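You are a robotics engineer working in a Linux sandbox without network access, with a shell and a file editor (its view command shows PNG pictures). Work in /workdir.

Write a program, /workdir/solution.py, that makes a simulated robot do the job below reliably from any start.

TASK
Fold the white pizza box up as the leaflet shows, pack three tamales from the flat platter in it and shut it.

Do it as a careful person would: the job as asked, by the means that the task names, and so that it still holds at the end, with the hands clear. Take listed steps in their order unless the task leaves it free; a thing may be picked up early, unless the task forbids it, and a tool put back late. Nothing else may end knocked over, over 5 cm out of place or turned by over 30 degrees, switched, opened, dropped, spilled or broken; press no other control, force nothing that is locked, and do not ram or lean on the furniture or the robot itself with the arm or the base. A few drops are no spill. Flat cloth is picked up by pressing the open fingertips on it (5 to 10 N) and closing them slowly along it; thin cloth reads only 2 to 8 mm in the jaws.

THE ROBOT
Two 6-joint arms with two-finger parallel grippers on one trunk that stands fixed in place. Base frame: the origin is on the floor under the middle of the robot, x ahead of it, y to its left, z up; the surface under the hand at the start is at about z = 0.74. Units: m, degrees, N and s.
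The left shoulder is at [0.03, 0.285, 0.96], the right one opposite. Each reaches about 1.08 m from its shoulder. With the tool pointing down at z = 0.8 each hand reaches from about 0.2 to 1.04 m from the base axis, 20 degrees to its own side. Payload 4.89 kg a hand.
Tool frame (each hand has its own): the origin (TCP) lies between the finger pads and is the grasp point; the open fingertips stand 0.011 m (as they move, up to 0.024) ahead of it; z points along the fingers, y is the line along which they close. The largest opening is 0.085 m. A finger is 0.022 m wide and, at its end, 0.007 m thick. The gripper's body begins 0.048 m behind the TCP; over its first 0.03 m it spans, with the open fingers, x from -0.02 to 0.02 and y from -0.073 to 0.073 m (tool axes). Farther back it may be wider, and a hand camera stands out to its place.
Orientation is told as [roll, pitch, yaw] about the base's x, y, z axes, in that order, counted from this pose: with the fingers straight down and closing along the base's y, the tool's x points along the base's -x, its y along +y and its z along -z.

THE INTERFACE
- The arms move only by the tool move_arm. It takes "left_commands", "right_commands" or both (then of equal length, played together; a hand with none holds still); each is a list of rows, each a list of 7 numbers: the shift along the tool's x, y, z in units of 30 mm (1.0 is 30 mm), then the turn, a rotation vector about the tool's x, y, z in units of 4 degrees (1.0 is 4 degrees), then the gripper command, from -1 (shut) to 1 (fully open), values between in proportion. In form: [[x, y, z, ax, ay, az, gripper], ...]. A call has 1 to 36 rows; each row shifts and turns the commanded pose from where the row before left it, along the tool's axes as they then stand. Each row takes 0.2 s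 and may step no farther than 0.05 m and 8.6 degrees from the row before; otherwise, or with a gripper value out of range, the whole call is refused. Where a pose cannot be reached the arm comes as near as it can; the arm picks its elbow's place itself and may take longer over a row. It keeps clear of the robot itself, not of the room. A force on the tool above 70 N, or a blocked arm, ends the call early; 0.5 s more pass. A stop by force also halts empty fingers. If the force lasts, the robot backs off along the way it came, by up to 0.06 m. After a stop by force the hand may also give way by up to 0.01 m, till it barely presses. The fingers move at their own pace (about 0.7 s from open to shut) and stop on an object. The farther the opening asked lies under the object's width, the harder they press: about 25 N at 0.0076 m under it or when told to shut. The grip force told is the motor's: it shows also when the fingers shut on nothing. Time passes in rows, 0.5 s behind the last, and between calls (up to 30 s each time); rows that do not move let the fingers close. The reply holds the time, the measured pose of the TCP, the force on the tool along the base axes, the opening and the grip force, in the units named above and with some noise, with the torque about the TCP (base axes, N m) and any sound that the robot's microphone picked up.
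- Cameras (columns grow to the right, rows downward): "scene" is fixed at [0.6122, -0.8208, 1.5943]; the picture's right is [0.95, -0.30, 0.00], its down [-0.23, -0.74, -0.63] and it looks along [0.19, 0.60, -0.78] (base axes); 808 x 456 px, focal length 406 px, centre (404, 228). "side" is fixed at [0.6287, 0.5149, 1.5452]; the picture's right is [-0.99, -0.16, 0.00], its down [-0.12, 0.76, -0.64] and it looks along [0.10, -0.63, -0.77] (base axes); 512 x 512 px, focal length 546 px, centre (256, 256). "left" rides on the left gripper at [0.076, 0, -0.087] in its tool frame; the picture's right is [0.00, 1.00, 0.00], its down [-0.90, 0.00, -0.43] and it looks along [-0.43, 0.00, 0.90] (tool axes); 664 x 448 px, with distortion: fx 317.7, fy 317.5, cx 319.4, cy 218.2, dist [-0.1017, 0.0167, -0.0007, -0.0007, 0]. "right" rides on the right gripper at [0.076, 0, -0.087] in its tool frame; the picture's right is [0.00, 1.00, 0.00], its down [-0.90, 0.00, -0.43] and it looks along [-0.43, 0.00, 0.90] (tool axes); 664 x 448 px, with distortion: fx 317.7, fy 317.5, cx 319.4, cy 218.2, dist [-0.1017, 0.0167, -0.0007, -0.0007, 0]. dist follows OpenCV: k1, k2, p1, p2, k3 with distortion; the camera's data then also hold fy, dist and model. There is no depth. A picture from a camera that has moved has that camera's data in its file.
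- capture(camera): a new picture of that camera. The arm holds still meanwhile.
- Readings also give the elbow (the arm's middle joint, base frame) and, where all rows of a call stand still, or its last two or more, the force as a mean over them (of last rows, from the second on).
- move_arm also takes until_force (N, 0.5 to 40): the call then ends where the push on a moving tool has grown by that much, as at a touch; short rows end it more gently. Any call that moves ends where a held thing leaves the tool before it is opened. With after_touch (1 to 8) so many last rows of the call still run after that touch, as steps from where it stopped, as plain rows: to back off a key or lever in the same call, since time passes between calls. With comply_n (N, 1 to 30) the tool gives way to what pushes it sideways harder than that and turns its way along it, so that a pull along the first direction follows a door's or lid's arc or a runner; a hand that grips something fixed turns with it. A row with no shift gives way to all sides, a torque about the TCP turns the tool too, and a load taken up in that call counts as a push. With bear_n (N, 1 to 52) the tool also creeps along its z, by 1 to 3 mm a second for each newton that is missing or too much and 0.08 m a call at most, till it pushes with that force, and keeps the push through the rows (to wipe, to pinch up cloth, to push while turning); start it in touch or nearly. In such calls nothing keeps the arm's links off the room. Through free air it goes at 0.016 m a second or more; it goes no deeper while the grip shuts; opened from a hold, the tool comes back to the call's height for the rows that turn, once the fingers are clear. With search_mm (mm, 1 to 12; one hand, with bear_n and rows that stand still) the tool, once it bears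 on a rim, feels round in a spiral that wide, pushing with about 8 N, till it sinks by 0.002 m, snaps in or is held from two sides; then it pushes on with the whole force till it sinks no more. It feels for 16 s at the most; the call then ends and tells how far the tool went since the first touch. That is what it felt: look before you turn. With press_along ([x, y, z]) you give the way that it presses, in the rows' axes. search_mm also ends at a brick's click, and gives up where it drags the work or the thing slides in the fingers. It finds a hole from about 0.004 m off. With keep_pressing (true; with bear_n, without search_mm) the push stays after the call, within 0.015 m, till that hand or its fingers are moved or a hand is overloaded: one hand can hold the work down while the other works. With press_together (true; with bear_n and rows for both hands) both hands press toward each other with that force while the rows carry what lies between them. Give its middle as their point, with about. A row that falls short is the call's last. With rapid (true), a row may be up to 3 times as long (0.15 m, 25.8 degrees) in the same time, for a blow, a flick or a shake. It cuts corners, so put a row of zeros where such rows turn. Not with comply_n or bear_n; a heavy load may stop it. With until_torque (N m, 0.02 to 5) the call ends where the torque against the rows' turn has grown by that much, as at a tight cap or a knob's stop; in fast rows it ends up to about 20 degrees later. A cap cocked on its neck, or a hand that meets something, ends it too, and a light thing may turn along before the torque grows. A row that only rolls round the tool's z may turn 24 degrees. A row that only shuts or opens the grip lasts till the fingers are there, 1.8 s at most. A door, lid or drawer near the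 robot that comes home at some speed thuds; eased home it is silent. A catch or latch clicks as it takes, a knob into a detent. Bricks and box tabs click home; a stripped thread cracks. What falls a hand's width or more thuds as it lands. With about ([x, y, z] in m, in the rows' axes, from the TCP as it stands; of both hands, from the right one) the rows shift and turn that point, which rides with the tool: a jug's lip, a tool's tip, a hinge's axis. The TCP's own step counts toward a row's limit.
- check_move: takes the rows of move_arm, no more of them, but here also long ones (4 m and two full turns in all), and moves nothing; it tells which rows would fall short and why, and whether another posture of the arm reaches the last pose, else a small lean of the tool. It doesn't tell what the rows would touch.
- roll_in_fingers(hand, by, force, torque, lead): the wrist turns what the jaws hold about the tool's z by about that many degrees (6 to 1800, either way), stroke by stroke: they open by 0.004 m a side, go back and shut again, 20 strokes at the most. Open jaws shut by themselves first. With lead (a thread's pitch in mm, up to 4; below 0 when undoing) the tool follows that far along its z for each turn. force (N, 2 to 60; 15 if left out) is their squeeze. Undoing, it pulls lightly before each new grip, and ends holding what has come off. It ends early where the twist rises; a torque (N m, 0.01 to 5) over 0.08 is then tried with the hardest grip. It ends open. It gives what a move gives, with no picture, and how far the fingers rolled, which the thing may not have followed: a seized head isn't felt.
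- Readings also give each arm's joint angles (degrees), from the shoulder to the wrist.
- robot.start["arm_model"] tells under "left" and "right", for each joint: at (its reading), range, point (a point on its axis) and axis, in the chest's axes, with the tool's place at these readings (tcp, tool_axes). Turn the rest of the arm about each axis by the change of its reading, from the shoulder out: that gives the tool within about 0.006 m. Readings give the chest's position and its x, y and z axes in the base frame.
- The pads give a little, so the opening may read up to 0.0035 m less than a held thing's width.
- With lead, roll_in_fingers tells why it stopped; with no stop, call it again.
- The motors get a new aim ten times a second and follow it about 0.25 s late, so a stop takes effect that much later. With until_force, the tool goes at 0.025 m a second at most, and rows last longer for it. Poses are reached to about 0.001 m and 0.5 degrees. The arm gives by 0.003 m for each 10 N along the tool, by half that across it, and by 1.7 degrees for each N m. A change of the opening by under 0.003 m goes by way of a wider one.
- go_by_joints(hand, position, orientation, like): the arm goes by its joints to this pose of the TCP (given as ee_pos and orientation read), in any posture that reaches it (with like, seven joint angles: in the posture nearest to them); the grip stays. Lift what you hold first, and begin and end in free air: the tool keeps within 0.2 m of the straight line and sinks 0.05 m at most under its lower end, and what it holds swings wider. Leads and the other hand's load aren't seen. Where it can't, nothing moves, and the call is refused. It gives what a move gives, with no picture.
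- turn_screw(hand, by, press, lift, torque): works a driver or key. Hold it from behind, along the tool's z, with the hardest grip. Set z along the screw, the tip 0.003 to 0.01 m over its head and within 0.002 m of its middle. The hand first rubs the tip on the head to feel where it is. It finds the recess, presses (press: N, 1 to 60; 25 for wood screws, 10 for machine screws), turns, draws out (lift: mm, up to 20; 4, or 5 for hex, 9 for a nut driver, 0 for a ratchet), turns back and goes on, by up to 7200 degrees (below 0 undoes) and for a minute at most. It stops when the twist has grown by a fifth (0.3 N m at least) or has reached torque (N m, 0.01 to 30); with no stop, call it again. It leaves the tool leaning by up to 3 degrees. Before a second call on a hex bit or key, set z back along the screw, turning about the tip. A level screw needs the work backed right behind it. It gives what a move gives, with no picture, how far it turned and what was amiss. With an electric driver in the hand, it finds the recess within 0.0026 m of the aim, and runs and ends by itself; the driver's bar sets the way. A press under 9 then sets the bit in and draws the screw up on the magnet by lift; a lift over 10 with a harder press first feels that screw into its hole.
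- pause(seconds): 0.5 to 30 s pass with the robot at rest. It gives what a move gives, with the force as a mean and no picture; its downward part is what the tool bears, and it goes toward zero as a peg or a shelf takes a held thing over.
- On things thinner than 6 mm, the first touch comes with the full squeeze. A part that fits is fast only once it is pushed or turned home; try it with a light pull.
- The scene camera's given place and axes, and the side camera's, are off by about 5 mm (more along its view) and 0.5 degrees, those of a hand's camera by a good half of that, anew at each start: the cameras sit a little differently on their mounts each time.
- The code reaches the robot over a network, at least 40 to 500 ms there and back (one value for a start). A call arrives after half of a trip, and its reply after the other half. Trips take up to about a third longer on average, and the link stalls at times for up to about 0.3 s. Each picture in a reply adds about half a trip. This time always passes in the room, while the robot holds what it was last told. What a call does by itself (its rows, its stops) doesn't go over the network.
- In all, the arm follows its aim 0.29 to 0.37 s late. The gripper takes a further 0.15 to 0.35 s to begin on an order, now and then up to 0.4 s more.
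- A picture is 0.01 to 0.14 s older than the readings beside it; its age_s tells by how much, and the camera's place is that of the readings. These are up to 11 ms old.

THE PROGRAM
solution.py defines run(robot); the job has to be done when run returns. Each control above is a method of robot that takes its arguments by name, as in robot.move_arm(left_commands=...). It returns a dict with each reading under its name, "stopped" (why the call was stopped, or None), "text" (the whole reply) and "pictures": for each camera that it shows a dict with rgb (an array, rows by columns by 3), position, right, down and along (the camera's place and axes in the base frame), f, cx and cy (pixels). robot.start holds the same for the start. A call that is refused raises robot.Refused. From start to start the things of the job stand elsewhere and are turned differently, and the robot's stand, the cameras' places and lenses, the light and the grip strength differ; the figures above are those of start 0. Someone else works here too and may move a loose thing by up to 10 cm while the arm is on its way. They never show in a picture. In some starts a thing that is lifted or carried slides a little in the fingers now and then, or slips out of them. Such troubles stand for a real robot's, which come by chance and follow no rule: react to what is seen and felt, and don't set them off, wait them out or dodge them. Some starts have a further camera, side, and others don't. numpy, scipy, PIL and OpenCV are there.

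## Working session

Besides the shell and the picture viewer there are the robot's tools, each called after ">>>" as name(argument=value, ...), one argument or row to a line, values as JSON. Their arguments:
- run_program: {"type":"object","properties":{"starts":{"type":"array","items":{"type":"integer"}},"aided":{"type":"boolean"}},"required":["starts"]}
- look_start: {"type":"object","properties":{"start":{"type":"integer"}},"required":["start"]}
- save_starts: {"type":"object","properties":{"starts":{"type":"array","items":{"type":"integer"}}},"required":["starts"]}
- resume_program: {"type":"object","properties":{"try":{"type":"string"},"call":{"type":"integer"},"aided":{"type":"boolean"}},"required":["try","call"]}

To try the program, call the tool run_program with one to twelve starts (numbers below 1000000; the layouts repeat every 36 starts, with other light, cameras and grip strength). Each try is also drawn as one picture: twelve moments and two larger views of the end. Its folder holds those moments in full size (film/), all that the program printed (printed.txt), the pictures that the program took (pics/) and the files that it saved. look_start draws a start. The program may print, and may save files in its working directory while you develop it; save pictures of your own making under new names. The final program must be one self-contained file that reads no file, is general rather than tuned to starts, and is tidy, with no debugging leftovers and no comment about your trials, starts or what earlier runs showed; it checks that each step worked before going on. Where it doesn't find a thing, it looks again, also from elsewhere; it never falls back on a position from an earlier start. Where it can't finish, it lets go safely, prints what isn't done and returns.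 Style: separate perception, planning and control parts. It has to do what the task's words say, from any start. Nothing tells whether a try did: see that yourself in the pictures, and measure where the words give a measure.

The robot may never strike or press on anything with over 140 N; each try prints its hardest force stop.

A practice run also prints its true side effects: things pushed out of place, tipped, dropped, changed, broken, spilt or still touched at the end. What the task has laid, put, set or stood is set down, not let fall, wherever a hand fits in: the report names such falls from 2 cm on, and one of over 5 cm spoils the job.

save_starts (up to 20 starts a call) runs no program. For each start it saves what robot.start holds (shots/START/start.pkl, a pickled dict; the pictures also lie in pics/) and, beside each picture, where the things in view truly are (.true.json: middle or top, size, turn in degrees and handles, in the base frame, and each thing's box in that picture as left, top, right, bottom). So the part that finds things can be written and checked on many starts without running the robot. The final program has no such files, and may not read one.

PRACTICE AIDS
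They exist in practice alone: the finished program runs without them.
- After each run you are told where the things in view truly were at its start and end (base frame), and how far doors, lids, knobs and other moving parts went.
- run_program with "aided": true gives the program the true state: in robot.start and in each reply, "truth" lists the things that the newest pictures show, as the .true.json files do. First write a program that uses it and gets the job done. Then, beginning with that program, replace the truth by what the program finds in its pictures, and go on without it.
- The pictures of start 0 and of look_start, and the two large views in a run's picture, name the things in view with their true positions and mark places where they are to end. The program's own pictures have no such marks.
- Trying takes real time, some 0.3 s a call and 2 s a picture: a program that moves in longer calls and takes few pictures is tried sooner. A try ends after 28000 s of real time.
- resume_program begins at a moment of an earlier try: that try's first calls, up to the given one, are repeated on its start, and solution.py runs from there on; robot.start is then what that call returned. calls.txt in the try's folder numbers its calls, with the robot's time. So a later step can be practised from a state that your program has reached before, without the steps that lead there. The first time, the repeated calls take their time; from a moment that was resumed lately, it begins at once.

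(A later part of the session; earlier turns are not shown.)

>>> run_program(
  starts=[2621,2340,2377],
  aided=true,
)

```text
start 2621: the program ran to its end; ended at 980 s after 434 calls; force stops 0; side effects: none; picture: runs/048_start2621/film.png
truly, at the start (base frame, m): white pizza box middle [0.754, -0.199, 0.741], turned 0.0 degrees; tamale middle [0.956, 0.242, 0.759], turned 88.0 degrees; white pizza box inside top [0.754, -0.197, 0.743], turned 0.0 degrees; tamale middle [0.881, 0.249, 0.759], turned 83.0 degrees; tamale middle [0.806, 0.256, 0.759], turned 89.0 degrees; white pizza box front wall middle [0.753, -0.317, 0.741], turned to -0.0 degrees (shut 90.0, open 0.0); white pizza box wall top middle [0.753, -0.347, 0.741], turned to -0.0 degrees (shut 90.0, open 0.0); white pizza box inner wall middle [0.753, -0.376, 0.741], turned to -0.0 degrees (shut 90.0, open 0.0); white pizza box left front ear middle [0.64, -0.316, 0.741], turned to -0.0 degrees (shut 90.0, open 0.0); white pizza box left side middle [0.64, -0.198, 0.741], turned to -0.0 degrees (shut 90.0, open 0.0); white pizza box right front ear middle [0.866, -0.317, 0.741], turned to -0.0 degrees (shut 90.0, open 0.0); white pizza box right side middle [0.867, -0.199, 0.741], turned to 0.0 degrees (shut 90.0, open 0.0); white pizza box back wall middle [0.754, -0.08, 0.741], turned to -0.0 degrees (shut 90.0, open 0.0); white pizza box left back ear middle [0.641, -0.081, 0.741], turned to 0.0 degrees (shut 90.0, open 0.0); white pizza box right back ear middle [0.867, -0.082, 0.741], turned to 0.0 degrees (shut 90.0, open 0.0); white pizza box lid flap middle [0.755, 0.141, 0.741], turned to 0.0 degrees (shut 90.0, open 0.0)
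truly, at the end (base frame, m): white pizza box middle [0.72, -0.238, 0.741], turned -1.0 degrees; tamale middle [0.717, -0.289, 0.754], turned 179.0 degrees; white pizza box inside top [0.72, -0.237, 0.743], turned -1.0 degrees; tamale middle [0.719, -0.238, 0.754], turned 180.0 degrees; tamale middle [0.719, -0.181, 0.754], turned 179.0 degrees; white pizza box wall top middle [0.719, -0.327, 0.795], turned to 78.8 degrees (shut 90.0, open 0.0); white pizza box left front ear middle [0.662, -0.326, 0.768], turned to 89.6 degrees (shut 90.0, open 0.0); white pizza box inner wall middle [0.719, -0.323, 0.77], turned to 100.3 degrees (shut 90.0, open 0.0); white pizza box front wall middle [0.719, -0.33, 0.768], turned to 89.6 degrees (shut 90.0, open 0.0); white pizza box lid flap middle [0.719, -0.319, 0.768], turned to 86.0 degrees (shut 90.0, open 0.0); white pizza box lid middle [0.72, -0.231, 0.792], turned to 93.8 degrees (shut 90.0, open 0.0); white pizza box right front ear middle [0.777, -0.327, 0.768], turned to 89.6 degrees (shut 90.0, open 0.0); white pizza box left lid wing middle [0.639, -0.233, 0.771], turned to 92.3 degrees (shut 90.0, open 0.0); white pizza box left side middle [0.633, -0.237, 0.768], turned to 89.5 degrees (shut 90.0, open 0.0); white pizza box right lid wing middle [0.801, -0.235, 0.771], turned to 93.6 degrees (shut 90.0, open 0.0); white pizza box right side middle [0.807, -0.239, 0.768], turned to 89.5 degrees (shut 90.0, open 0.0)
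truly, parts that move: white pizza box front wall turns from 90 (shut) to 0 (open) degrees: -0 at the start, -0 to 90 on the way, 89.6 at the end; white pizza box wall top turns from 90 (shut) to 0 (open) degrees: -0 at the start, -0 to 91.8 on the way, 78.8 at the end; white pizza box inner wall turns from 90 (shut) to 0 (open) degrees: -0 at the start, -1.6 to 115.3 on the way, 100.3 at the end; white pizza box left front ear turns from 90 (shut) to 0 (open) degrees: -0 at the start, -45.5 to 159.5 on the way, 89.6 at the end; white pizza box left side turns from 90 (shut) to 0 (open) degrees: -0 at the start, -0 to 151.2 on the way, 89.5 at the end; white pizza box right front ear turns from 90 (shut) to 0 (open) degrees: -0 at the start, -27.9 to 155.8 on the way, 89.6 at the end; white pizza box right side turns from 90 (shut) to 0 (open) degrees: 0 at the start, 0 to 146.9 on the way, 89.5 at the end; white pizza box back wall turns from 90 (shut) to 0 (open) degrees: -0 at the start, -2.2 to 90.5 on the way, 87.8 at the end
Trouble in folding up the near side: injected lift S-
Trouble in locking the front wall: injected lift front
Trouble in locking the front wall: injected squeeze
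Trouble in folding up the flap: injected lift flap
Trouble in packing the first tamale: injected lay
Trouble in shutting the box: injected raise
Trouble in shutting the box: injected tuck
The box is folded, packed and shut.

start 2340: the program ran to its end; ended at 850 s after 403 calls; force stops 0; side effects: none; picture: runs/048_start2340/film.png
truly, at the start (base frame, m): white pizza box middle [0.751, -0.256, 0.741], turned -171.0 degrees; tamale middle [0.725, 0.112, 0.759], turned 137.0 degrees; white pizza box inside top [0.751, -0.258, 0.743], turned -171.0 degrees; tamale middle [0.835, 0.214, 0.759], turned 136.0 degrees; tamale middle [0.78, 0.163, 0.759], turned 131.0 degrees; white pizza box right side middle [0.639, -0.274, 0.741], turned to 0.0 degrees (shut 90.0, open 0.0); white pizza box right back ear middle [0.657, -0.39, 0.741], turned to 0.0 degrees (shut 90.0, open 0.0); white pizza box back wall middle [0.769, -0.373, 0.741], turned to -0.0 degrees (shut 90.0, open 0.0); white pizza box right front ear middle [0.621, -0.158, 0.741], turned to -0.0 degrees (shut 90.0, open 0.0); white pizza box front wall middle [0.733, -0.139, 0.741], turned to -0.0 degrees (shut 90.0, open 0.0); white pizza box right lid wing middle [0.686, -0.504, 0.741], turned to 0.0 degrees (shut 90.0, open 0.0); white pizza box wall top middle [0.728, -0.11, 0.741], turned to -0.0 degrees (shut 90.0, open 0.0); white pizza box left side middle [0.863, -0.239, 0.741], turned to 0.0 degrees (shut 90.0, open 0.0); white pizza box lid middle [0.787, -0.485, 0.741], turned to 0.0 degrees (shut 90.0, open 0.0); white pizza box inner wall middle [0.724, -0.081, 0.741], turned to -0.0 degrees (shut 90.0, open 0.0); white pizza box left back ear middle [0.881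, -0.355, 0.741], turned to 0.0 degrees (shut 90.0, open 0.0)
truly, at the end (base frame, m): white pizza box middle [0.673, -0.116, 0.741], turned 179.0 degrees; tamale middle [0.677, -0.067, 0.754], turned 179.0 degrees; white pizza box inside top [0.673, -0.118, 0.743], turned 179.0 degrees; tamale middle [0.675, -0.116, 0.754], turned 179.0 degrees; tamale middle [0.675, -0.175, 0.754], turned -180.0 degrees; white pizza box back wall middle [0.672, -0.209, 0.768], turned to 87.7 degrees (shut 90.0, open 0.0); white pizza box right back ear middle [0.615, -0.204, 0.768], turned to 89.8 degrees (shut 90.0, open 0.0); white pizza box left back ear middle [0.729, -0.205, 0.768], turned to 89.8 degrees (shut 90.0, open 0.0); white pizza box wall top middle [0.674, -0.028, 0.795], turned to 81.2 degrees (shut 90.0, open 0.0); white pizza box lid middle [0.673, -0.123, 0.792], turned to 93.6 degrees (shut 90.0, open 0.0); flat platter middle [0.78, 0.163, 0.744], turned 133.0 degrees; white pizza box front wall middle [0.674, -0.024, 0.768], turned to 89.5 degrees (shut 90.0, open 0.0); white pizza box inner wall middle [0.674, -0.031, 0.769], turned to 97.9 degrees (shut 90.0, open 0.0); white pizza box right front ear middle [0.617, -0.027, 0.768], turned to 89.6 degrees (shut 90.0, open 0.0); white pizza box lid flap middle [0.674, -0.036, 0.768], turned to 86.2 degrees (shut 90.0, open 0.0); white pizza box right lid wing middle [0.592, -0.119, 0.772], turned to 92.2 degrees (shut 90.0, open 0.0)
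truly, parts that move: white pizza box right side turns from 90 (shut) to 0 (open) degrees: 0 at the start, 0 to 149.5 on the way, 89.5 at the end; white pizza box right back ear turns from 90 (shut) to 0 (open) degrees: 0 at the start, -38.6 to 161.8 on the way, 89.8 at the end; white pizza box back wall turns from 90 (shut) to 0 (open) degrees: -0 at the start, -0.1 to 90.5 on the way, 87.7 at the end; white pizza box right front ear turns from 90 (shut) to 0 (open) degrees: -0 at the start, -38.6 to 159.1 on the way, 89.6 at the end; white pizza box front wall turns from 90 (shut) to 0 (open) degrees: -0 at the start, -0 to 90 on the way, 89.5 at the end; white pizza box right lid wing turns from 90 (shut) to 0 (open) degrees: 0 at the start, 0 to 161.1 on the way, 92.2 at the end; white pizza box wall top turns from 90 (shut) to 0 (open) degrees: -0 at the start, -0 to 97.3 on the way, 81.2 at the end; white pizza box left side turns from 90 (shut) to 0 (open) degrees: 0 at the start, 0 to 146.7 on the way, 89.5 at the end
Trouble in folding up the near side: injected lift S+
Trouble in locking the front wall: injected lift front
Trouble in locking the front wall: injected squeeze
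Trouble in folding up the flap: injected lift flap
Trouble in packing the first tamale: injected lay
Trouble in shutting the box: injected raise
Trouble in shutting the box: injected tuck
The box is folded, packed and shut.

start 2377: the program ran to its end; ended at 605 s after 273 calls; force stops 0; side effects: none; picture: runs/048_start2377/film.png
truly, at the start (base frame, m): white pizza box middle [0.76, -0.084, 0.741], turned 160.0 degrees; tamale middle [0.881, 0.356, 0.759], turned -50.0 degrees; white pizza box inside top [0.759, -0.085, 0.743], turned 160.0 degrees; tamale middle [0.76, 0.267, 0.759], turned -51.0 degrees; tamale middle [0.82, 0.311, 0.759], turned -56.0 degrees; white pizza box right back ear middle [0.614, -0.156, 0.741], turned to 0.0 degrees (shut 90.0, open 0.0); white pizza box right lid wing middle [0.583, -0.269, 0.741], turned to 0.0 degrees (shut 90.0, open 0.0); white pizza box right side middle [0.654, -0.045, 0.741], turned to -0.0 degrees (shut 90.0, open 0.0); white pizza box back wall middle [0.72, -0.195, 0.741], turned to -0.0 degrees (shut 90.0, open 0.0); white pizza box lid middle [0.681, -0.301, 0.741], turned to 0.0 degrees (shut 90.0, open 0.0); flat platter middle [0.82, 0.311, 0.744], turned -54.0 degrees; white pizza box lid flap middle [0.644, -0.403, 0.741], turned to 0.0 degrees (shut 90.0, open 0.0); white pizza box right front ear middle [0.694, 0.065, 0.741], turned to -0.0 degrees (shut 90.0, open 0.0); white pizza box left back ear middle [0.826, -0.233, 0.741], turned to 0.0 degrees (shut 90.0, open 0.0); white pizza box left lid wing middle [0.777, -0.339, 0.741], turned to 0.0 degrees (shut 90.0, open 0.0); white pizza box front wall middle [0.8, 0.028, 0.741], turned to -0.0 degrees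 (shut 90.0, open 0.0)
truly, at the end (base frame, m): white pizza box middle [0.723, -0.157, 0.741], turned 177.0 degrees; tamale middle [0.881, 0.356, 0.759], turned -50.0 degrees; white pizza box inside top [0.723, -0.159, 0.743], turned 177.0 degrees; tamale middle [0.76, 0.267, 0.759], turned -51.0 degrees; tamale middle [0.82, 0.311, 0.759], turned -56.0 degrees; white pizza box right back ear middle [0.66, -0.242, 0.77], turned to 91.5 degrees (shut 90.0, open 0.0); white pizza box left back ear middle [0.778, -0.248, 0.77], turned to 90.7 degrees (shut 90.0, open 0.0); white pizza box back wall middle [0.717, -0.275, 0.741], turned to 0.0 degrees (shut 90.0, open 0.0); white pizza box right side middle [0.635, -0.153, 0.768], turned to 86.2 degrees (shut 90.0, open 0.0); white pizza box right lid wing middle [0.609, -0.387, 0.742], turned to 0.2 degrees (shut 90.0, open 0.0); white pizza box lid middle [0.712, -0.388, 0.741], turned to -0.0 degrees (shut 90.0, open 0.0); white pizza box wall top middle [0.728, -0.033, 0.786], turned to 55.5 degrees (shut 90.0, open 0.0); white pizza box inner wall middle [0.727, -0.058, 0.799], turned to 52.4 degrees (shut 90.0, open 0.0); white pizza box left side middle [0.811, -0.161, 0.768], turned to 85.3 degrees (shut 90.0, open 0.0); white pizza box right front ear middle [0.668, -0.065, 0.77], turned to 88.2 degrees (shut 90.0, open 0.0); white pizza box front wall middle [0.728, -0.049, 0.762], turned to 50.4 degrees (shut 90.0, open 0.0)
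truly, parts that move: white pizza box right back ear turns from 90 (shut) to 0 (open) degrees: 0 at the start, -31.9 to 160.3 on the way, 91.5 at the end; white pizza box right lid wing turns from 90 (shut) to 0 (open) degrees: 0 at the start, 0 to 0.4 on the way, 0.2 at the end; white pizza box right side turns from 90 (shut) to 0 (open) degrees: -0 at the start, -0 to 147.9 on the way, 86.2 at the end; white pizza box back wall turns from 90 (shut) to 0 (open) degrees: -0 at the start, -0.1 to 2.3 on the way, 0 at the end; white pizza box lid turns from 90 (shut) to 0 (open) degrees: 0 at the start, -0.2 to 0.4 on the way, -0 at the end; white pizza box lid flap turns from 90 (shut) to 0 (open) degrees: 0 at the start, 0 to 0.3 on the way, 0.3 at the end; white pizza box right front ear turns from 90 (shut) to 0 (open) degrees: -0 at the start, -31.9 to 157.1 on the way, 88.2 at the end; white pizza box left back ear turns from 90 (shut) to 0 (open) degrees: 0 at the start, -27.9 to 157.1 on the way, 90.7 at the end
Trouble in folding up the near side: injected lift S+
Trouble in locking the front wall: injected lift front
Trouble in locking the front wall: injected squeeze
Trouble in locking the front wall: stopped in row 9 (left hand): the held thing left the tool; the commanded pose is now the measured one
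Trouble in locking the front wall: stopped in row 7 (left hand): the held thing left the tool; the commanded pose is now the measured one
Trouble in locking the front wall: stopped in row 7 (left hand): the held thing left the tool; the commanded pose is now the measured one
Not done: locking the front wall; folding up the near wing; folding up the far wing; folding up the flap; packing the first tamale; packing the second tamale; packing the third tamale; shutting the box
```

```bash
cd /workdir && cp old/solution_039.py solution.py; t=runs/048_start2377; awk '/locking/{f=1} f' $t/log.txt | cut -c1-175 | sed -n '6,60p'; n0=$(grep "injected squeeze" $t/log.txt | cut -d' ' -f1 | tr -d '#'); awk -v a=$n0 '{n=substr($1,2)+0} n>=a-4 && n<=a+50' $t/moves.txt | sed -E 's/ \[\(.*$//; s/ \[\]$//; s/[SE][+-]+=[-0-9]+ ?//g' | cut -c1-190
```

```text
#151 282s == locking the front wall
#154 285s look 714,-168,-180 err[-1.0, 0.0, 0.2] n193 s0.88 d0.5 front=12(8) top=0(10)
#164 312s look 715,-167,-180 err[-0.6, 0.0, 0.3] n136 s0.86 d1.2 top=90(97) inner=29(43)
#168 328s TROUBLE injected squeeze | 714,-165,-180 E+-=90 inner=100 top=73 front=89 E-+=91 E++=92 S-=89 S+=89 E--=90 back=2
#176 342s look 715,-162,-180 err[-0.6, -0.3, 0.0] n428 s0.87 d0.4 front=50(50) top=58(56) inner=48(52)
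#176 342s == locking the front wall
#179 349s look 715,-162,-180 err[-1.1, 0.2, 0.1] n152 s0.94 d0.6 inner=48(52)
#189 371s look 716,-161,-180 err[-0.4, -0.1, 0.3] n144 s0.80 d1.0 top=81(44) inner=32(76) E+-=90(97) E--=90(102)
#200 412s {'stopped': 'stopped in row 3 (left hand): the held thing left the tool; the commanded pose is now the measured one', 'stopped in row 3 (left hand)': 'the held thing
#201 414s {'stopped': 'stopped in row 9 (left hand): the held thing left the tool; the commanded pose is now the measured one', 'stopped in row 9 (left hand)': 'the held thing
#201 414s TROUBLE stopped in row 9 (left hand): the held thing left the tool; the commanded pose is now the measured one | 719,-163,-179 E+-=89 inner=73 front=73 top=48 E--=89
#209 428s look 719,-161,180 err[-1.2, -0.6, 0.1] n418 s0.85 d0.4 front=50(50) top=57(56) inner=62(52)
#209 428s == locking the front wall
#212 435s look 719,-161,180 err[-1.5, -0.4, 0.1] n156 s0.93 d0.6 inner=62(52)
#221 455s look 719,-161,180 err[-0.5, -0.0, 0.2] n147 s0.82 d1.0 top=86(45) inner=38(75) E+-=90(98) E--=90(102)
#233 497s {'stopped': 'stopped in row 1 (left hand): the held thing left the tool; the commanded pose is now the measured one', 'stopped in row 1 (left hand)': 'the held thing
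#234 499s {'stopped': 'stopped in row 7 (left hand): the held thing left the tool; the commanded pose is now the measured one', 'stopped in row 7 (left hand)': 'the held thing
#234 499s TROUBLE stopped in row 7 (left hand): the held thing left the tool; the commanded pose is now the measured one | 722,-163,-180 E+-=89 inner=72 front=74 top=48 E--=89
#242 519s look 722,-161,179 err[-0.8, -0.3, 0.1] n395 s0.83 d0.4 front=50(50) top=55(56) inner=64(52)
#242 519s == locking the front wall
#245 528s look 722,-161,179 err[-1.2, 0.0, 0.1] n158 s0.93 d0.6 front=55(50) inner=64(52)
#255 550s look 722,-160,179 err[-0.7, -0.4, 0.4] n147 s0.82 d1.0 top=81(41) inner=34(79) E+-=90(97) E--=90(102)
#265 589s {'stopped': 'stopped in row 3 (left hand): the held thing left the tool; the commanded pose is now the measured one', 'stopped in row 3 (left hand)': 'the held thing
#266 592s {'stopped': 'stopped in row 7 (left hand): the held thing left the tool; the commanded pose is now the measured one', 'stopped in row 7 (left hand)': 'the held thing
#266 592s TROUBLE stopped in row 7 (left hand): the held thing left the tool; the commanded pose is now the measured one | 725,-161,179 E+-=89 inner=76 top=45 front=73 E--=89 
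#268 594s {'stopped': 'stopped in row 2 (left hand): the held thing left the tool; the commanded pose is now the measured one', 'stopped in row 2 (left hand)': 'the held thing
#273 605s END 723,-157,177 E++=92 E-+=91 S+=86 top=56 inner=52 S-=85 E+-=88 front=50
#165 314s L[679, -76, 793] F[0, -2, 4] o46.2 R[715, -194, 772] F[0, 0, 0] o0.2 714,-167,180 top=97 front=88 inner=44 
#166 320s L[680, -79, 788] F[0, 0, 0] o19.6 R[715, -194, 772] F[0, -1, 0] o0.2 715,-163,180 top=86 inner=78 front=89 back=2 
#167 324s L[679, -79, 789] F[0, 0, 1] o17.3 R[715, -193, 772] F[0, 0, 0] o0.2 714,-163,-180 top=80 inner=88 front=89 back=2 
#168 328s L[679, -79, 790] F[0, 1, 0] o14.5 R[715, -194, 772] F[1, 0, 0] o0.2 714,-165,-180 inner=100 top=73 front=89 back=2
#169 330s L[678, -79, 790] F[0, 0, 1] o55.8 R[715, -194, 772] F[-1, 0, 0] o0.2 714,-165,-180 top=68 inner=67 front=86 
#170 332s L[679, -78, 868] F[0, 0, 0] o55.8 R[715, -194, 772] F[0, 1, 0] o0.2 714,-162,180 inner=52 top=56 front=50 
#171 334s L[678, -78, 868] F[0, 0, 0] o55.8 R[715, -226, 846] F[0, 1, 0] o0.2 714,-162,180 inner=52 top=56 front=50 
#172 337s L[661, 152, 1079] F[0, 0, 0] o55.8 R[660, -306, 1080] F[1, 0, 0] o0.2 714,-162,180 top=56 inner=52 front=50 
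#173 339s L[659, 150, 1081] F[0, 0, 0] o55.8 R[660, -306, 1080] F[-1, 1, -1] o0.2 714,-162,180 top=56 inner=52 front=50 
#174 342s L[721, 200, 1121] F[0, 0, 0] o85.3 R[722, -217, 1121] F[0, 0, 0] o85.0 714,-162,180 inner=52 top=56 front=50
#177 349s L[712, 54, 845] F[0, 0, 0] o0.0 R[714, -220, 846] F[0, 0, 0] o0.1 714,-162,180 top=56 inner=52 front=50 
#180 353s L[713, 56, 816] F[0, 1, 0] o0.0 R[715, -190, 775] F[0, 0, 0] o0.1 714,-162,180 top=56 inner=52 front=50 
#181 355s L[716, 60, 813] F[0, 0, 0] o0.0 R[715, -190, 775] F[0, 0, 0] o0.1 714,-162,180 top=56 inner=52 front=50 
#182 358s L[715, 60, 814] F[0, -2, -1] o0.0 R[716, -189, 769] F[-8, -6, 24] o0.1 714,-162,180 top=56 inner=52 front=50 
#183 358s L[715, 60, 814] F[0, 0, 0] o0.0 R[716, -189, 769] F[-9, -5, 27] o0.1 714,-162,180 top=56 inner=52 front=50 
#184 362s L[681, 73, 767] F[0, 0, 1] o0.0 R[716, -188, 769] F[-8, -6, 27] o0.1 715,-162,180 top=56 inner=52 front=50 
#185 366s L[680, -74, 817] F[0, 0, 4] o45.1 R[716, -188, 769] F[-6, -5, 26] o0.1 715,-161,180 inner=54 top=59 front=70 
#186 367s L[680, -74, 817] F[0, 0, 4] o45.1 R[716, -188, 769] F[-6, -5, 27] o0.1 715,-161,180 inner=54 top=59 front=70 
#187 371s L[680, -74, 809] F[-5, -10, 29] o50.7 R[716, -188, 769] F[-4, -3, 25] o0.1 715,-161,180 inner=76 top=44 front=70 
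#190 373s L[680, -75, 809] F[-6, -10, 30] o51.3 R[716, -188, 773] F[0, -1, 0] o0.1 715,-161,180 inner=78 top=42 front=70 
#191 382s L[680, -72, 793] F[1, 2, 6] o56.5 R[716, -188, 772] F[0, 0, 1] o0.1 717,-160,-179 inner=71 top=49 front=70 
#192 391s L[680, -72, 790] F[0, 1, 4] o54.9 R[716, -188, 772] F[0, 0, -1] o0.1 717,-161,-179 inner=69 top=51 front=70 
#193 400s L[680, -72, 790] F[-1, 0, 4] o53.5 R[716, -188, 772] F[-1, -1, 0] o0.1 717,-162,-179 inner=66 top=53 front=70 
#194 401s L[680, -72, 790] F[-1, 0, 3] o53.5 R[716, -188, 783] F[0, 0, 0] o0.1 717,-162,-179 inner=66 top=53 front=70 
#195 402s L[680, -72, 790] F[-1, 1, 5] o53.0 R[779, -190, 855] F[0, 0, 0] o0.1 717,-162,-179 inner=66 top=53 front=70 
#196 404s L[680, -72, 790] F[-1, 1, 4] o53.0 R[778, -86, 829] F[0, 0, -1] o0.1 717,-162,-179 inner=66 top=53 front=70 
#197 407s L[680, -72, 792] F[0, 0, 6] o51.1 R[779, -87, 819] F[-4, -1, 16] o0.1 717,-162,-179 inner=70 top=50 front=71 
#198 409s L[681, -73, 790] F[1, 0, 8] o51.2 R[778, -87, 818] F[-4, -1, 25] o0.1 717,-162,-179 inner=75 top=46 front=72 
#199 410s L[680, -73, 788] F[1, -2, 7] o51.5 R[779, -87, 818] F[-10, -1, 37] o0.1 717,-162,-179 inner=82 top=40 front=73 
#200 412s L[681, -74, 784] F[-1, 2, 2] o51.5 R[781, -88, 819] F[-2, -2, 5] o0.1 718,-163,-179 inner=76 top=45 front=73 
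#201 414s L[681, -73, 782] F[0, -1, 3] o51.5 R[782, -88, 819] F[-2, -4, 7] o0.1 719,-163,-179 inner=73 front=73 top=48 
#202 416s L[681, -74, 783] F[0, -3, 5] o64.7 R[782, -88, 819] F[-1, 0, 6] o0.1 718,-161,180 inner=69 front=72 top=52 
#203 418s L[680, -74, 859] F[0, 0, 0] o56.1 R[782, -88, 819] F[-1, -1, 6] o0.1 718,-161,180 inner=67 top=53 front=72 
#204 420s L[681, -74, 859] F[0, 0, 0] o56.1 R[787, -128, 885] F[0, 0, 0] o0.1 718,-161,180 inner=52 top=56 front=50 
#205 423s L[660, 149, 1079] F[0, 1, 0] o56.1 R[660, -299, 1077] F[1, 1, 0] o0.1 718,-161,180 top=56 inner=52 front=50
#206 425s L[659, 151, 1080] F[0, 1, -1] o56.1 R[660, -301, 1080] F[1, 0, 1] o0.1 718,-161,180 top=56 inner=52 front=50
#207 428s L[721, 200, 1120] F[0, -1, 1] o85.1 R[722, -212, 1121] F[0, 0, -1] o85.2 718,-161,180 inner=52 top=56 front=50
#210 435s L[720, 60, 844] F[1, 0, 0] o0.1 R[718, -221, 847] F[1, 0, 0] o0.0 718,-161,180 top=56 inner=52 front=50 
#213 440s L[720, 60, 814] F[0, -1, 0] o0.1 R[719, -190, 777] F[0, 0, 0] o0.0 718,-161,180 top=56 inner=52 front=50 
#214 442s L[720, 60, 814] F[1, 0, 0] o0.1 R[719, -188, 768] F[-5, -3, 22] o0.0 718,-161,180 top=55 inner=52 front=50 
#215 444s L[720, 60, 814] F[1, 0, 1] o0.1 R[719, -188, 768] F[-7, -3, 27] o0.0 718,-161,180 top=55 inner=52 front=50 
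#216 447s L[685, 74, 767] F[0, 0, -1] o0.1 R[719, -188, 768] F[-6, -2, 26] o0.0 718,-161,180 top=55 inner=52 front=50
#217 452s L[685, -73, 817] F[0, 0, 3] o45.6 R[719, -188, 768] F[-7, -2, 27] o0.0 718,-161,180 inner=54 top=59 front=71 
#218 452s L[685, -73, 817] F[0, 0, 3] o45.6 R[719, -188, 768] F[-5, -3, 28] o0.0 718,-161,180 inner=55 top=59 front=71 
```

```bash
cd /workdir && for t in runs/048_start2340 runs/048_start2621; do awk '/injected squeeze/{f=1} /near wing/{f=0} f' $t/log.txt | cut -c1-150; n0=$(grep "near wing" $t/log.txt | cut -d' ' -f1 | tr -d '#'); awk -v a=$n0 '{n=substr($1,2)+0} n>=a-20 && n<=a' $t/moves.txt | sed -E 's/ \[\(.*$//; s/ \[\]$//; s/[SE][+-]+=[-0-9]+ ?//g' | cut -c1-190; done
```

```text
#174 354s TROUBLE injected squeeze | 669,-207,179 E+-=90 inner=109 top=70 front=90 E++=94 E-+=89 S+=88 S-=88 back=2 E--=90
#182 368s look 669,-208,179 err[-0.0, 0.5, 0.0] n377 s0.96 d0.4 front=89(90) top=66(70) inner=59(109)
#182 368s == locking the front wall
#162 316s L[668, 12, 814] F[0, 0, 0] o0.0 R[666, -237, 777] F[0, 0, 0] o0.0 666,-208,179 top=6 front=11 
#163 318s L[668, 12, 814] F[0, 0, 0] o0.0 R[666, -236, 769] F[-8, 0, 24] o0.0 667,-208,179 top=6 front=11 
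#164 319s L[668, 12, 814] F[-1, 0, 0] o0.0 R[666, -236, 769] F[-7, -4, 26] o0.0 667,-208,179 top=6 front=11 
#165 323s L[634, 27, 767] F[0, 0, 0] o0.0 R[666, -236, 769] F[-6, -5, 27] o0.0 667,-208,179 top=6 front=11 
#166 327s L[631, -85, 864] F[1, 1, 0] o45.6 R[666, -236, 769] F[-6, -4, 26] o0.0 667,-207,179 inner=5 top=13 front=85 
#167 330s L[632, -85, 868] F[-1, 2, 1] o45.6 R[666, -236, 769] F[-6, -4, 26] o0.0 667,-207,180 inner=5 top=12 front=84 
#168 336s L[632, -116, 796] F[1, -2, 6] o46.4 R[666, -236, 768] F[-6, -3, 26] o0.0 668,-207,180 top=97 front=88 inner=40 
#171 338s L[632, -116, 795] F[0, -2, 6] o45.9 R[667, -236, 772] F[0, -1, 0] o0.0 668,-207,180 top=97 front=88 inner=41 
#172 344s L[633, -119, 790] F[0, 0, 0] o17.5 R[667, -236, 772] F[0, 1, 0] o0.0 667,-203,179 top=81 inner=86 front=89 back=2 
#173 349s L[634, -119, 790] F[0, -1, 1] o15.1 R[667, -236, 772] F[0, 0, 0] o0.0 668,-205,179 top=75 inner=96 front=89 back=2 
#174 354s L[634, -119, 789] F[0, 1, 1] o10.4 R[667, -236, 772] F[0, -1, 0] o0.0 669,-207,179 inner=109 top=70 front=90 back=2 
#175 356s L[634, -119, 789] F[0, 0, 1] o56.4 R[667, -236, 772] F[0, 0, 0] o0.0 669,-207,179 top=70 inner=109 front=90 
#176 358s L[633, -119, 869] F[0, 0, 0] o56.4 R[667, -236, 772] F[0, 0, -1] o0.0 669,-207,179 top=70 inner=109 front=90 
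#177 360s L[633, -119, 869] F[1, 0, -1] o56.4 R[666, -268, 844] F[0, 0, 0] o0.0 669,-207,179 top=70 inner=109 front=90 
#178 363s L[660, 150, 1079] F[-1, 0, 0] o56.4 R[660, -350, 1080] F[1, 0, -1] o0.0 669,-207,179 top=70 inner=109
#179 365s L[660, 150, 1079] F[0, 0, 0] o56.4 R[660, -348, 1080] F[0, 0, 0] o0.0 669,-207,179 top=70 inner=109
#180 368s L[721, 201, 1121] F[0, 0, -1] o85.4 R[720, -256, 1121] F[1, 0, 0] o84.8 669,-207,179 top=70 inner=109 front=90 
#174 367s TROUBLE injected squeeze | 711,-244,2 E--=90 top=75 inner=95 front=89 E-+=92 E++=98 S-=89 E+-=90 S+=89 back=2
#182 382s look 711,-247,2 err[0.2, -0.2, -0.1] n494 s0.85 d0.4 front=48(50) top=88(54) inner=81(51)
#182 382s == locking the front wall
#185 389s look 712,-247,2 err[0.4, -0.4, -0.0] n147 s0.89 d0.7 top=88(54) inner=81(51) E--=96(88)
#195 414s look 713,-249,2 err[0.7, -1.5, 0.2] n138 s0.74 d1.1 top=84(37) inner=32(84) E+-=90(101)
#205 443s {'heard': 'click, click'}
#216 467s look 718,-236,-0 err[0.3, -0.2, -0.0] n290 s0.87 d0.4 front=88(90) top=92(82) inner=88(98)
#196 419s L[710, -221, 773] F[0, 0, 1] o0.0 R[679, -337, 806] F[-9, 12, 36] o51.5 712,-248,2 top=35 inner=86 front=76 
#197 423s L[710, -221, 773] F[1, 0, 0] o0.0 R[681, -334, 804] F[-7, 11, 37] o41.1 714,-252,2 inner=104 top=19 front=82 
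#198 428s L[710, -221, 773] F[0, 0, 1] o0.0 R[682, -335, 798] F[-3, 9, 25] o37.2 716,-256,2 inner=115 top=13 front=87 
#199 432s L[710, -221, 773] F[-1, 0, 2] o0.0 R[680, -338, 787] F[0, -1, -3] o9.8 714,-249,2 inner=110 front=90 top=70 
#200 434s L[710, -221, 783] F[0, 0, 0] o0.0 R[680, -338, 787] F[1, 1, 0] o9.0 714,-249,2 inner=110 front=90 top=70 
#201 435s L[756, -218, 855] F[0, 1, 0] o0.0 R[681, -338, 787] F[-1, 0, 0] o9.0 715,-248,2 inner=110 front=90 top=70 
#202 438s L[760, -318, 827] F[0, 0, 0] o0.0 R[681, -338, 787] F[0, 1, 0] o9.0 715,-248,2 inner=110 front=90 top=70 
#203 440s L[760, -317, 817] F[-2, 3, 13] o0.0 R[680, -338, 786] F[0, -2, -4] o9.0 714,-249,2 inner=109 front=90 top=71 
#204 442s L[760, -318, 815] F[-5, 5, 19] o0.0 R[680, -339, 783] F[0, -2, -4] o9.4 714,-249,2 inner=107 front=90 top=73 
#205 443s L[760, -317, 813] F[-7, 6, 26] o0.0 R[680, -339, 781] F[1, -4, -4] o9.4 715,-249,2 inner=100 front=90 top=81 
#206 445s L[760, -318, 821] F[0, 0, 0] o0.0 R[680, -339, 782] F[0, 1, 0] o9.4 715,-249,2 inner=100 front=90 top=81 
#207 448s L[760, -318, 821] F[0, 1, 0] o0.0 R[680, -339, 793] F[0, 0, 0] o15.0 715,-250,2 top=79 inner=100 front=90 
#208 452s L[761, -316, 811] F[-1, 4, 17] o0.0 R[680, -338, 793] F[0, -1, 0] o15.0 715,-250,2 top=79 inner=100 front=90 back=-2
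#209 453s L[761, -318, 810] F[-6, 6, 25] o0.0 R[680, -339, 793] F[2, -3, 0] o15.5 716,-250,1 top=82 inner=97 front=90 back=-2
#210 455s L[760, -318, 826] F[-1, 0, 0] o0.0 R[680, -339, 793] F[0, 0, 0] o14.9 716,-252,1 top=83 inner=96 front=90 
#211 457s L[755, -189, 866] F[0, 1, -1] o0.0 R[680, -338, 793] F[0, 0, 1] o14.9 716,-251,1 top=83 inner=96 front=90 
#212 459s L[755, -190, 866] F[0, 0, 0] o0.0 R[680, -338, 793] F[1, 0, 0] o9.7 715,-249,2 top=83 inner=98 front=90 
#213 465s L[716, 110, 911] F[-1, 0, 0] o0.0 R[680, -324, 793] F[0, 0, 0] o9.7 717,-235,-0 top=83 inner=98 front=90 
#214 467s L[716, 109, 911] F[0, 0, 0] o0.0 R[680, -324, 871] F[1, 0, 0] o36.9 717,-236,-0 top=82 inner=98 front=90 
```

```bash
cd /workdir && sed -n '/^class Eyes/,$p' src/c_perception.py
```

```text
class Eyes:
    """Keeps track of the box, the table and the platter through the hand cameras."""

    def __init__(self, robot, arms):
        self.robot, self.arms = robot, arms
        self.lenses = {hand: Lens() for hand in HANDS}
        self.box = self.edge = self.platter = None
        self.unsure, self.fixed = [], set()

    @property
    def height(self):
        return self.box.frame.origin[2]

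    def take(self, hands=HANDS):
        return [View(self.robot.capture(camera=hand)["pictures"][hand], self.lenses[hand], self.arms.opening(hand))
                for hand in hands]

    def discover(self):
        """Finds the flat blank anywhere on the table; returns the views, with their colour cast taken out."""
        self.lenses = {hand: Lens() for hand in HANDS}
        views = self.take()
        self.box = locate_box(views, Box(Frame([0.8, -0.12, NOMINAL_HEIGHT], 180)), reach=290, swing=180).box
        for view in views:
            learn_tint(view, self.box)
        views = [View(view.picture, view.lens, view.opening) for view in views]
        self.calibrate(views)
        self.edge = find_table_edge(views, self.height)
        self.platter = find_platter(views, self.height, self.edge)
        return views

    def calibrate(self, views, height=None):
        """Learns where the cameras sit from views of the blank at rest."""
        frame = Frame([*self.box.frame.origin[:2], height or self.height], self.box.frame.yaw)
        fit = Fit(views, Box(frame), lenses=self.lenses.values(), reaches=(8, 5, 3, 2, 1, 1))
        if fit.share < 0.8 or fit.found < 100:
            raise Trouble("the views of the flat box don't agree")
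        self.box = fit.box

    def expect(self, angles=None, unsure=(), frame=None):
        """Notes what a move should do to the box, and which creases may then stand otherwise."""
        self.box = Box(frame or self.box.frame, {**self.box.angles, **(angles or {})})
        self.unsure = list(unsure)

    def track(self, views, **search):
        loose = [name for name, angle in self.box.angles.items() if abs(angle) > 5 and name not in self.fixed]
        fit = locate_box(views, self.box, loose, self.unsure, **search)
        least = 0.35 if self.box.frame.is_near(fit.box.frame, 8, 3) else 0.5
        if fit.share < least or fit.doubt > 2.5:
            raise Trouble("the box isn't seen clearly")
        self.box, self.unsure = fit.box, []
```

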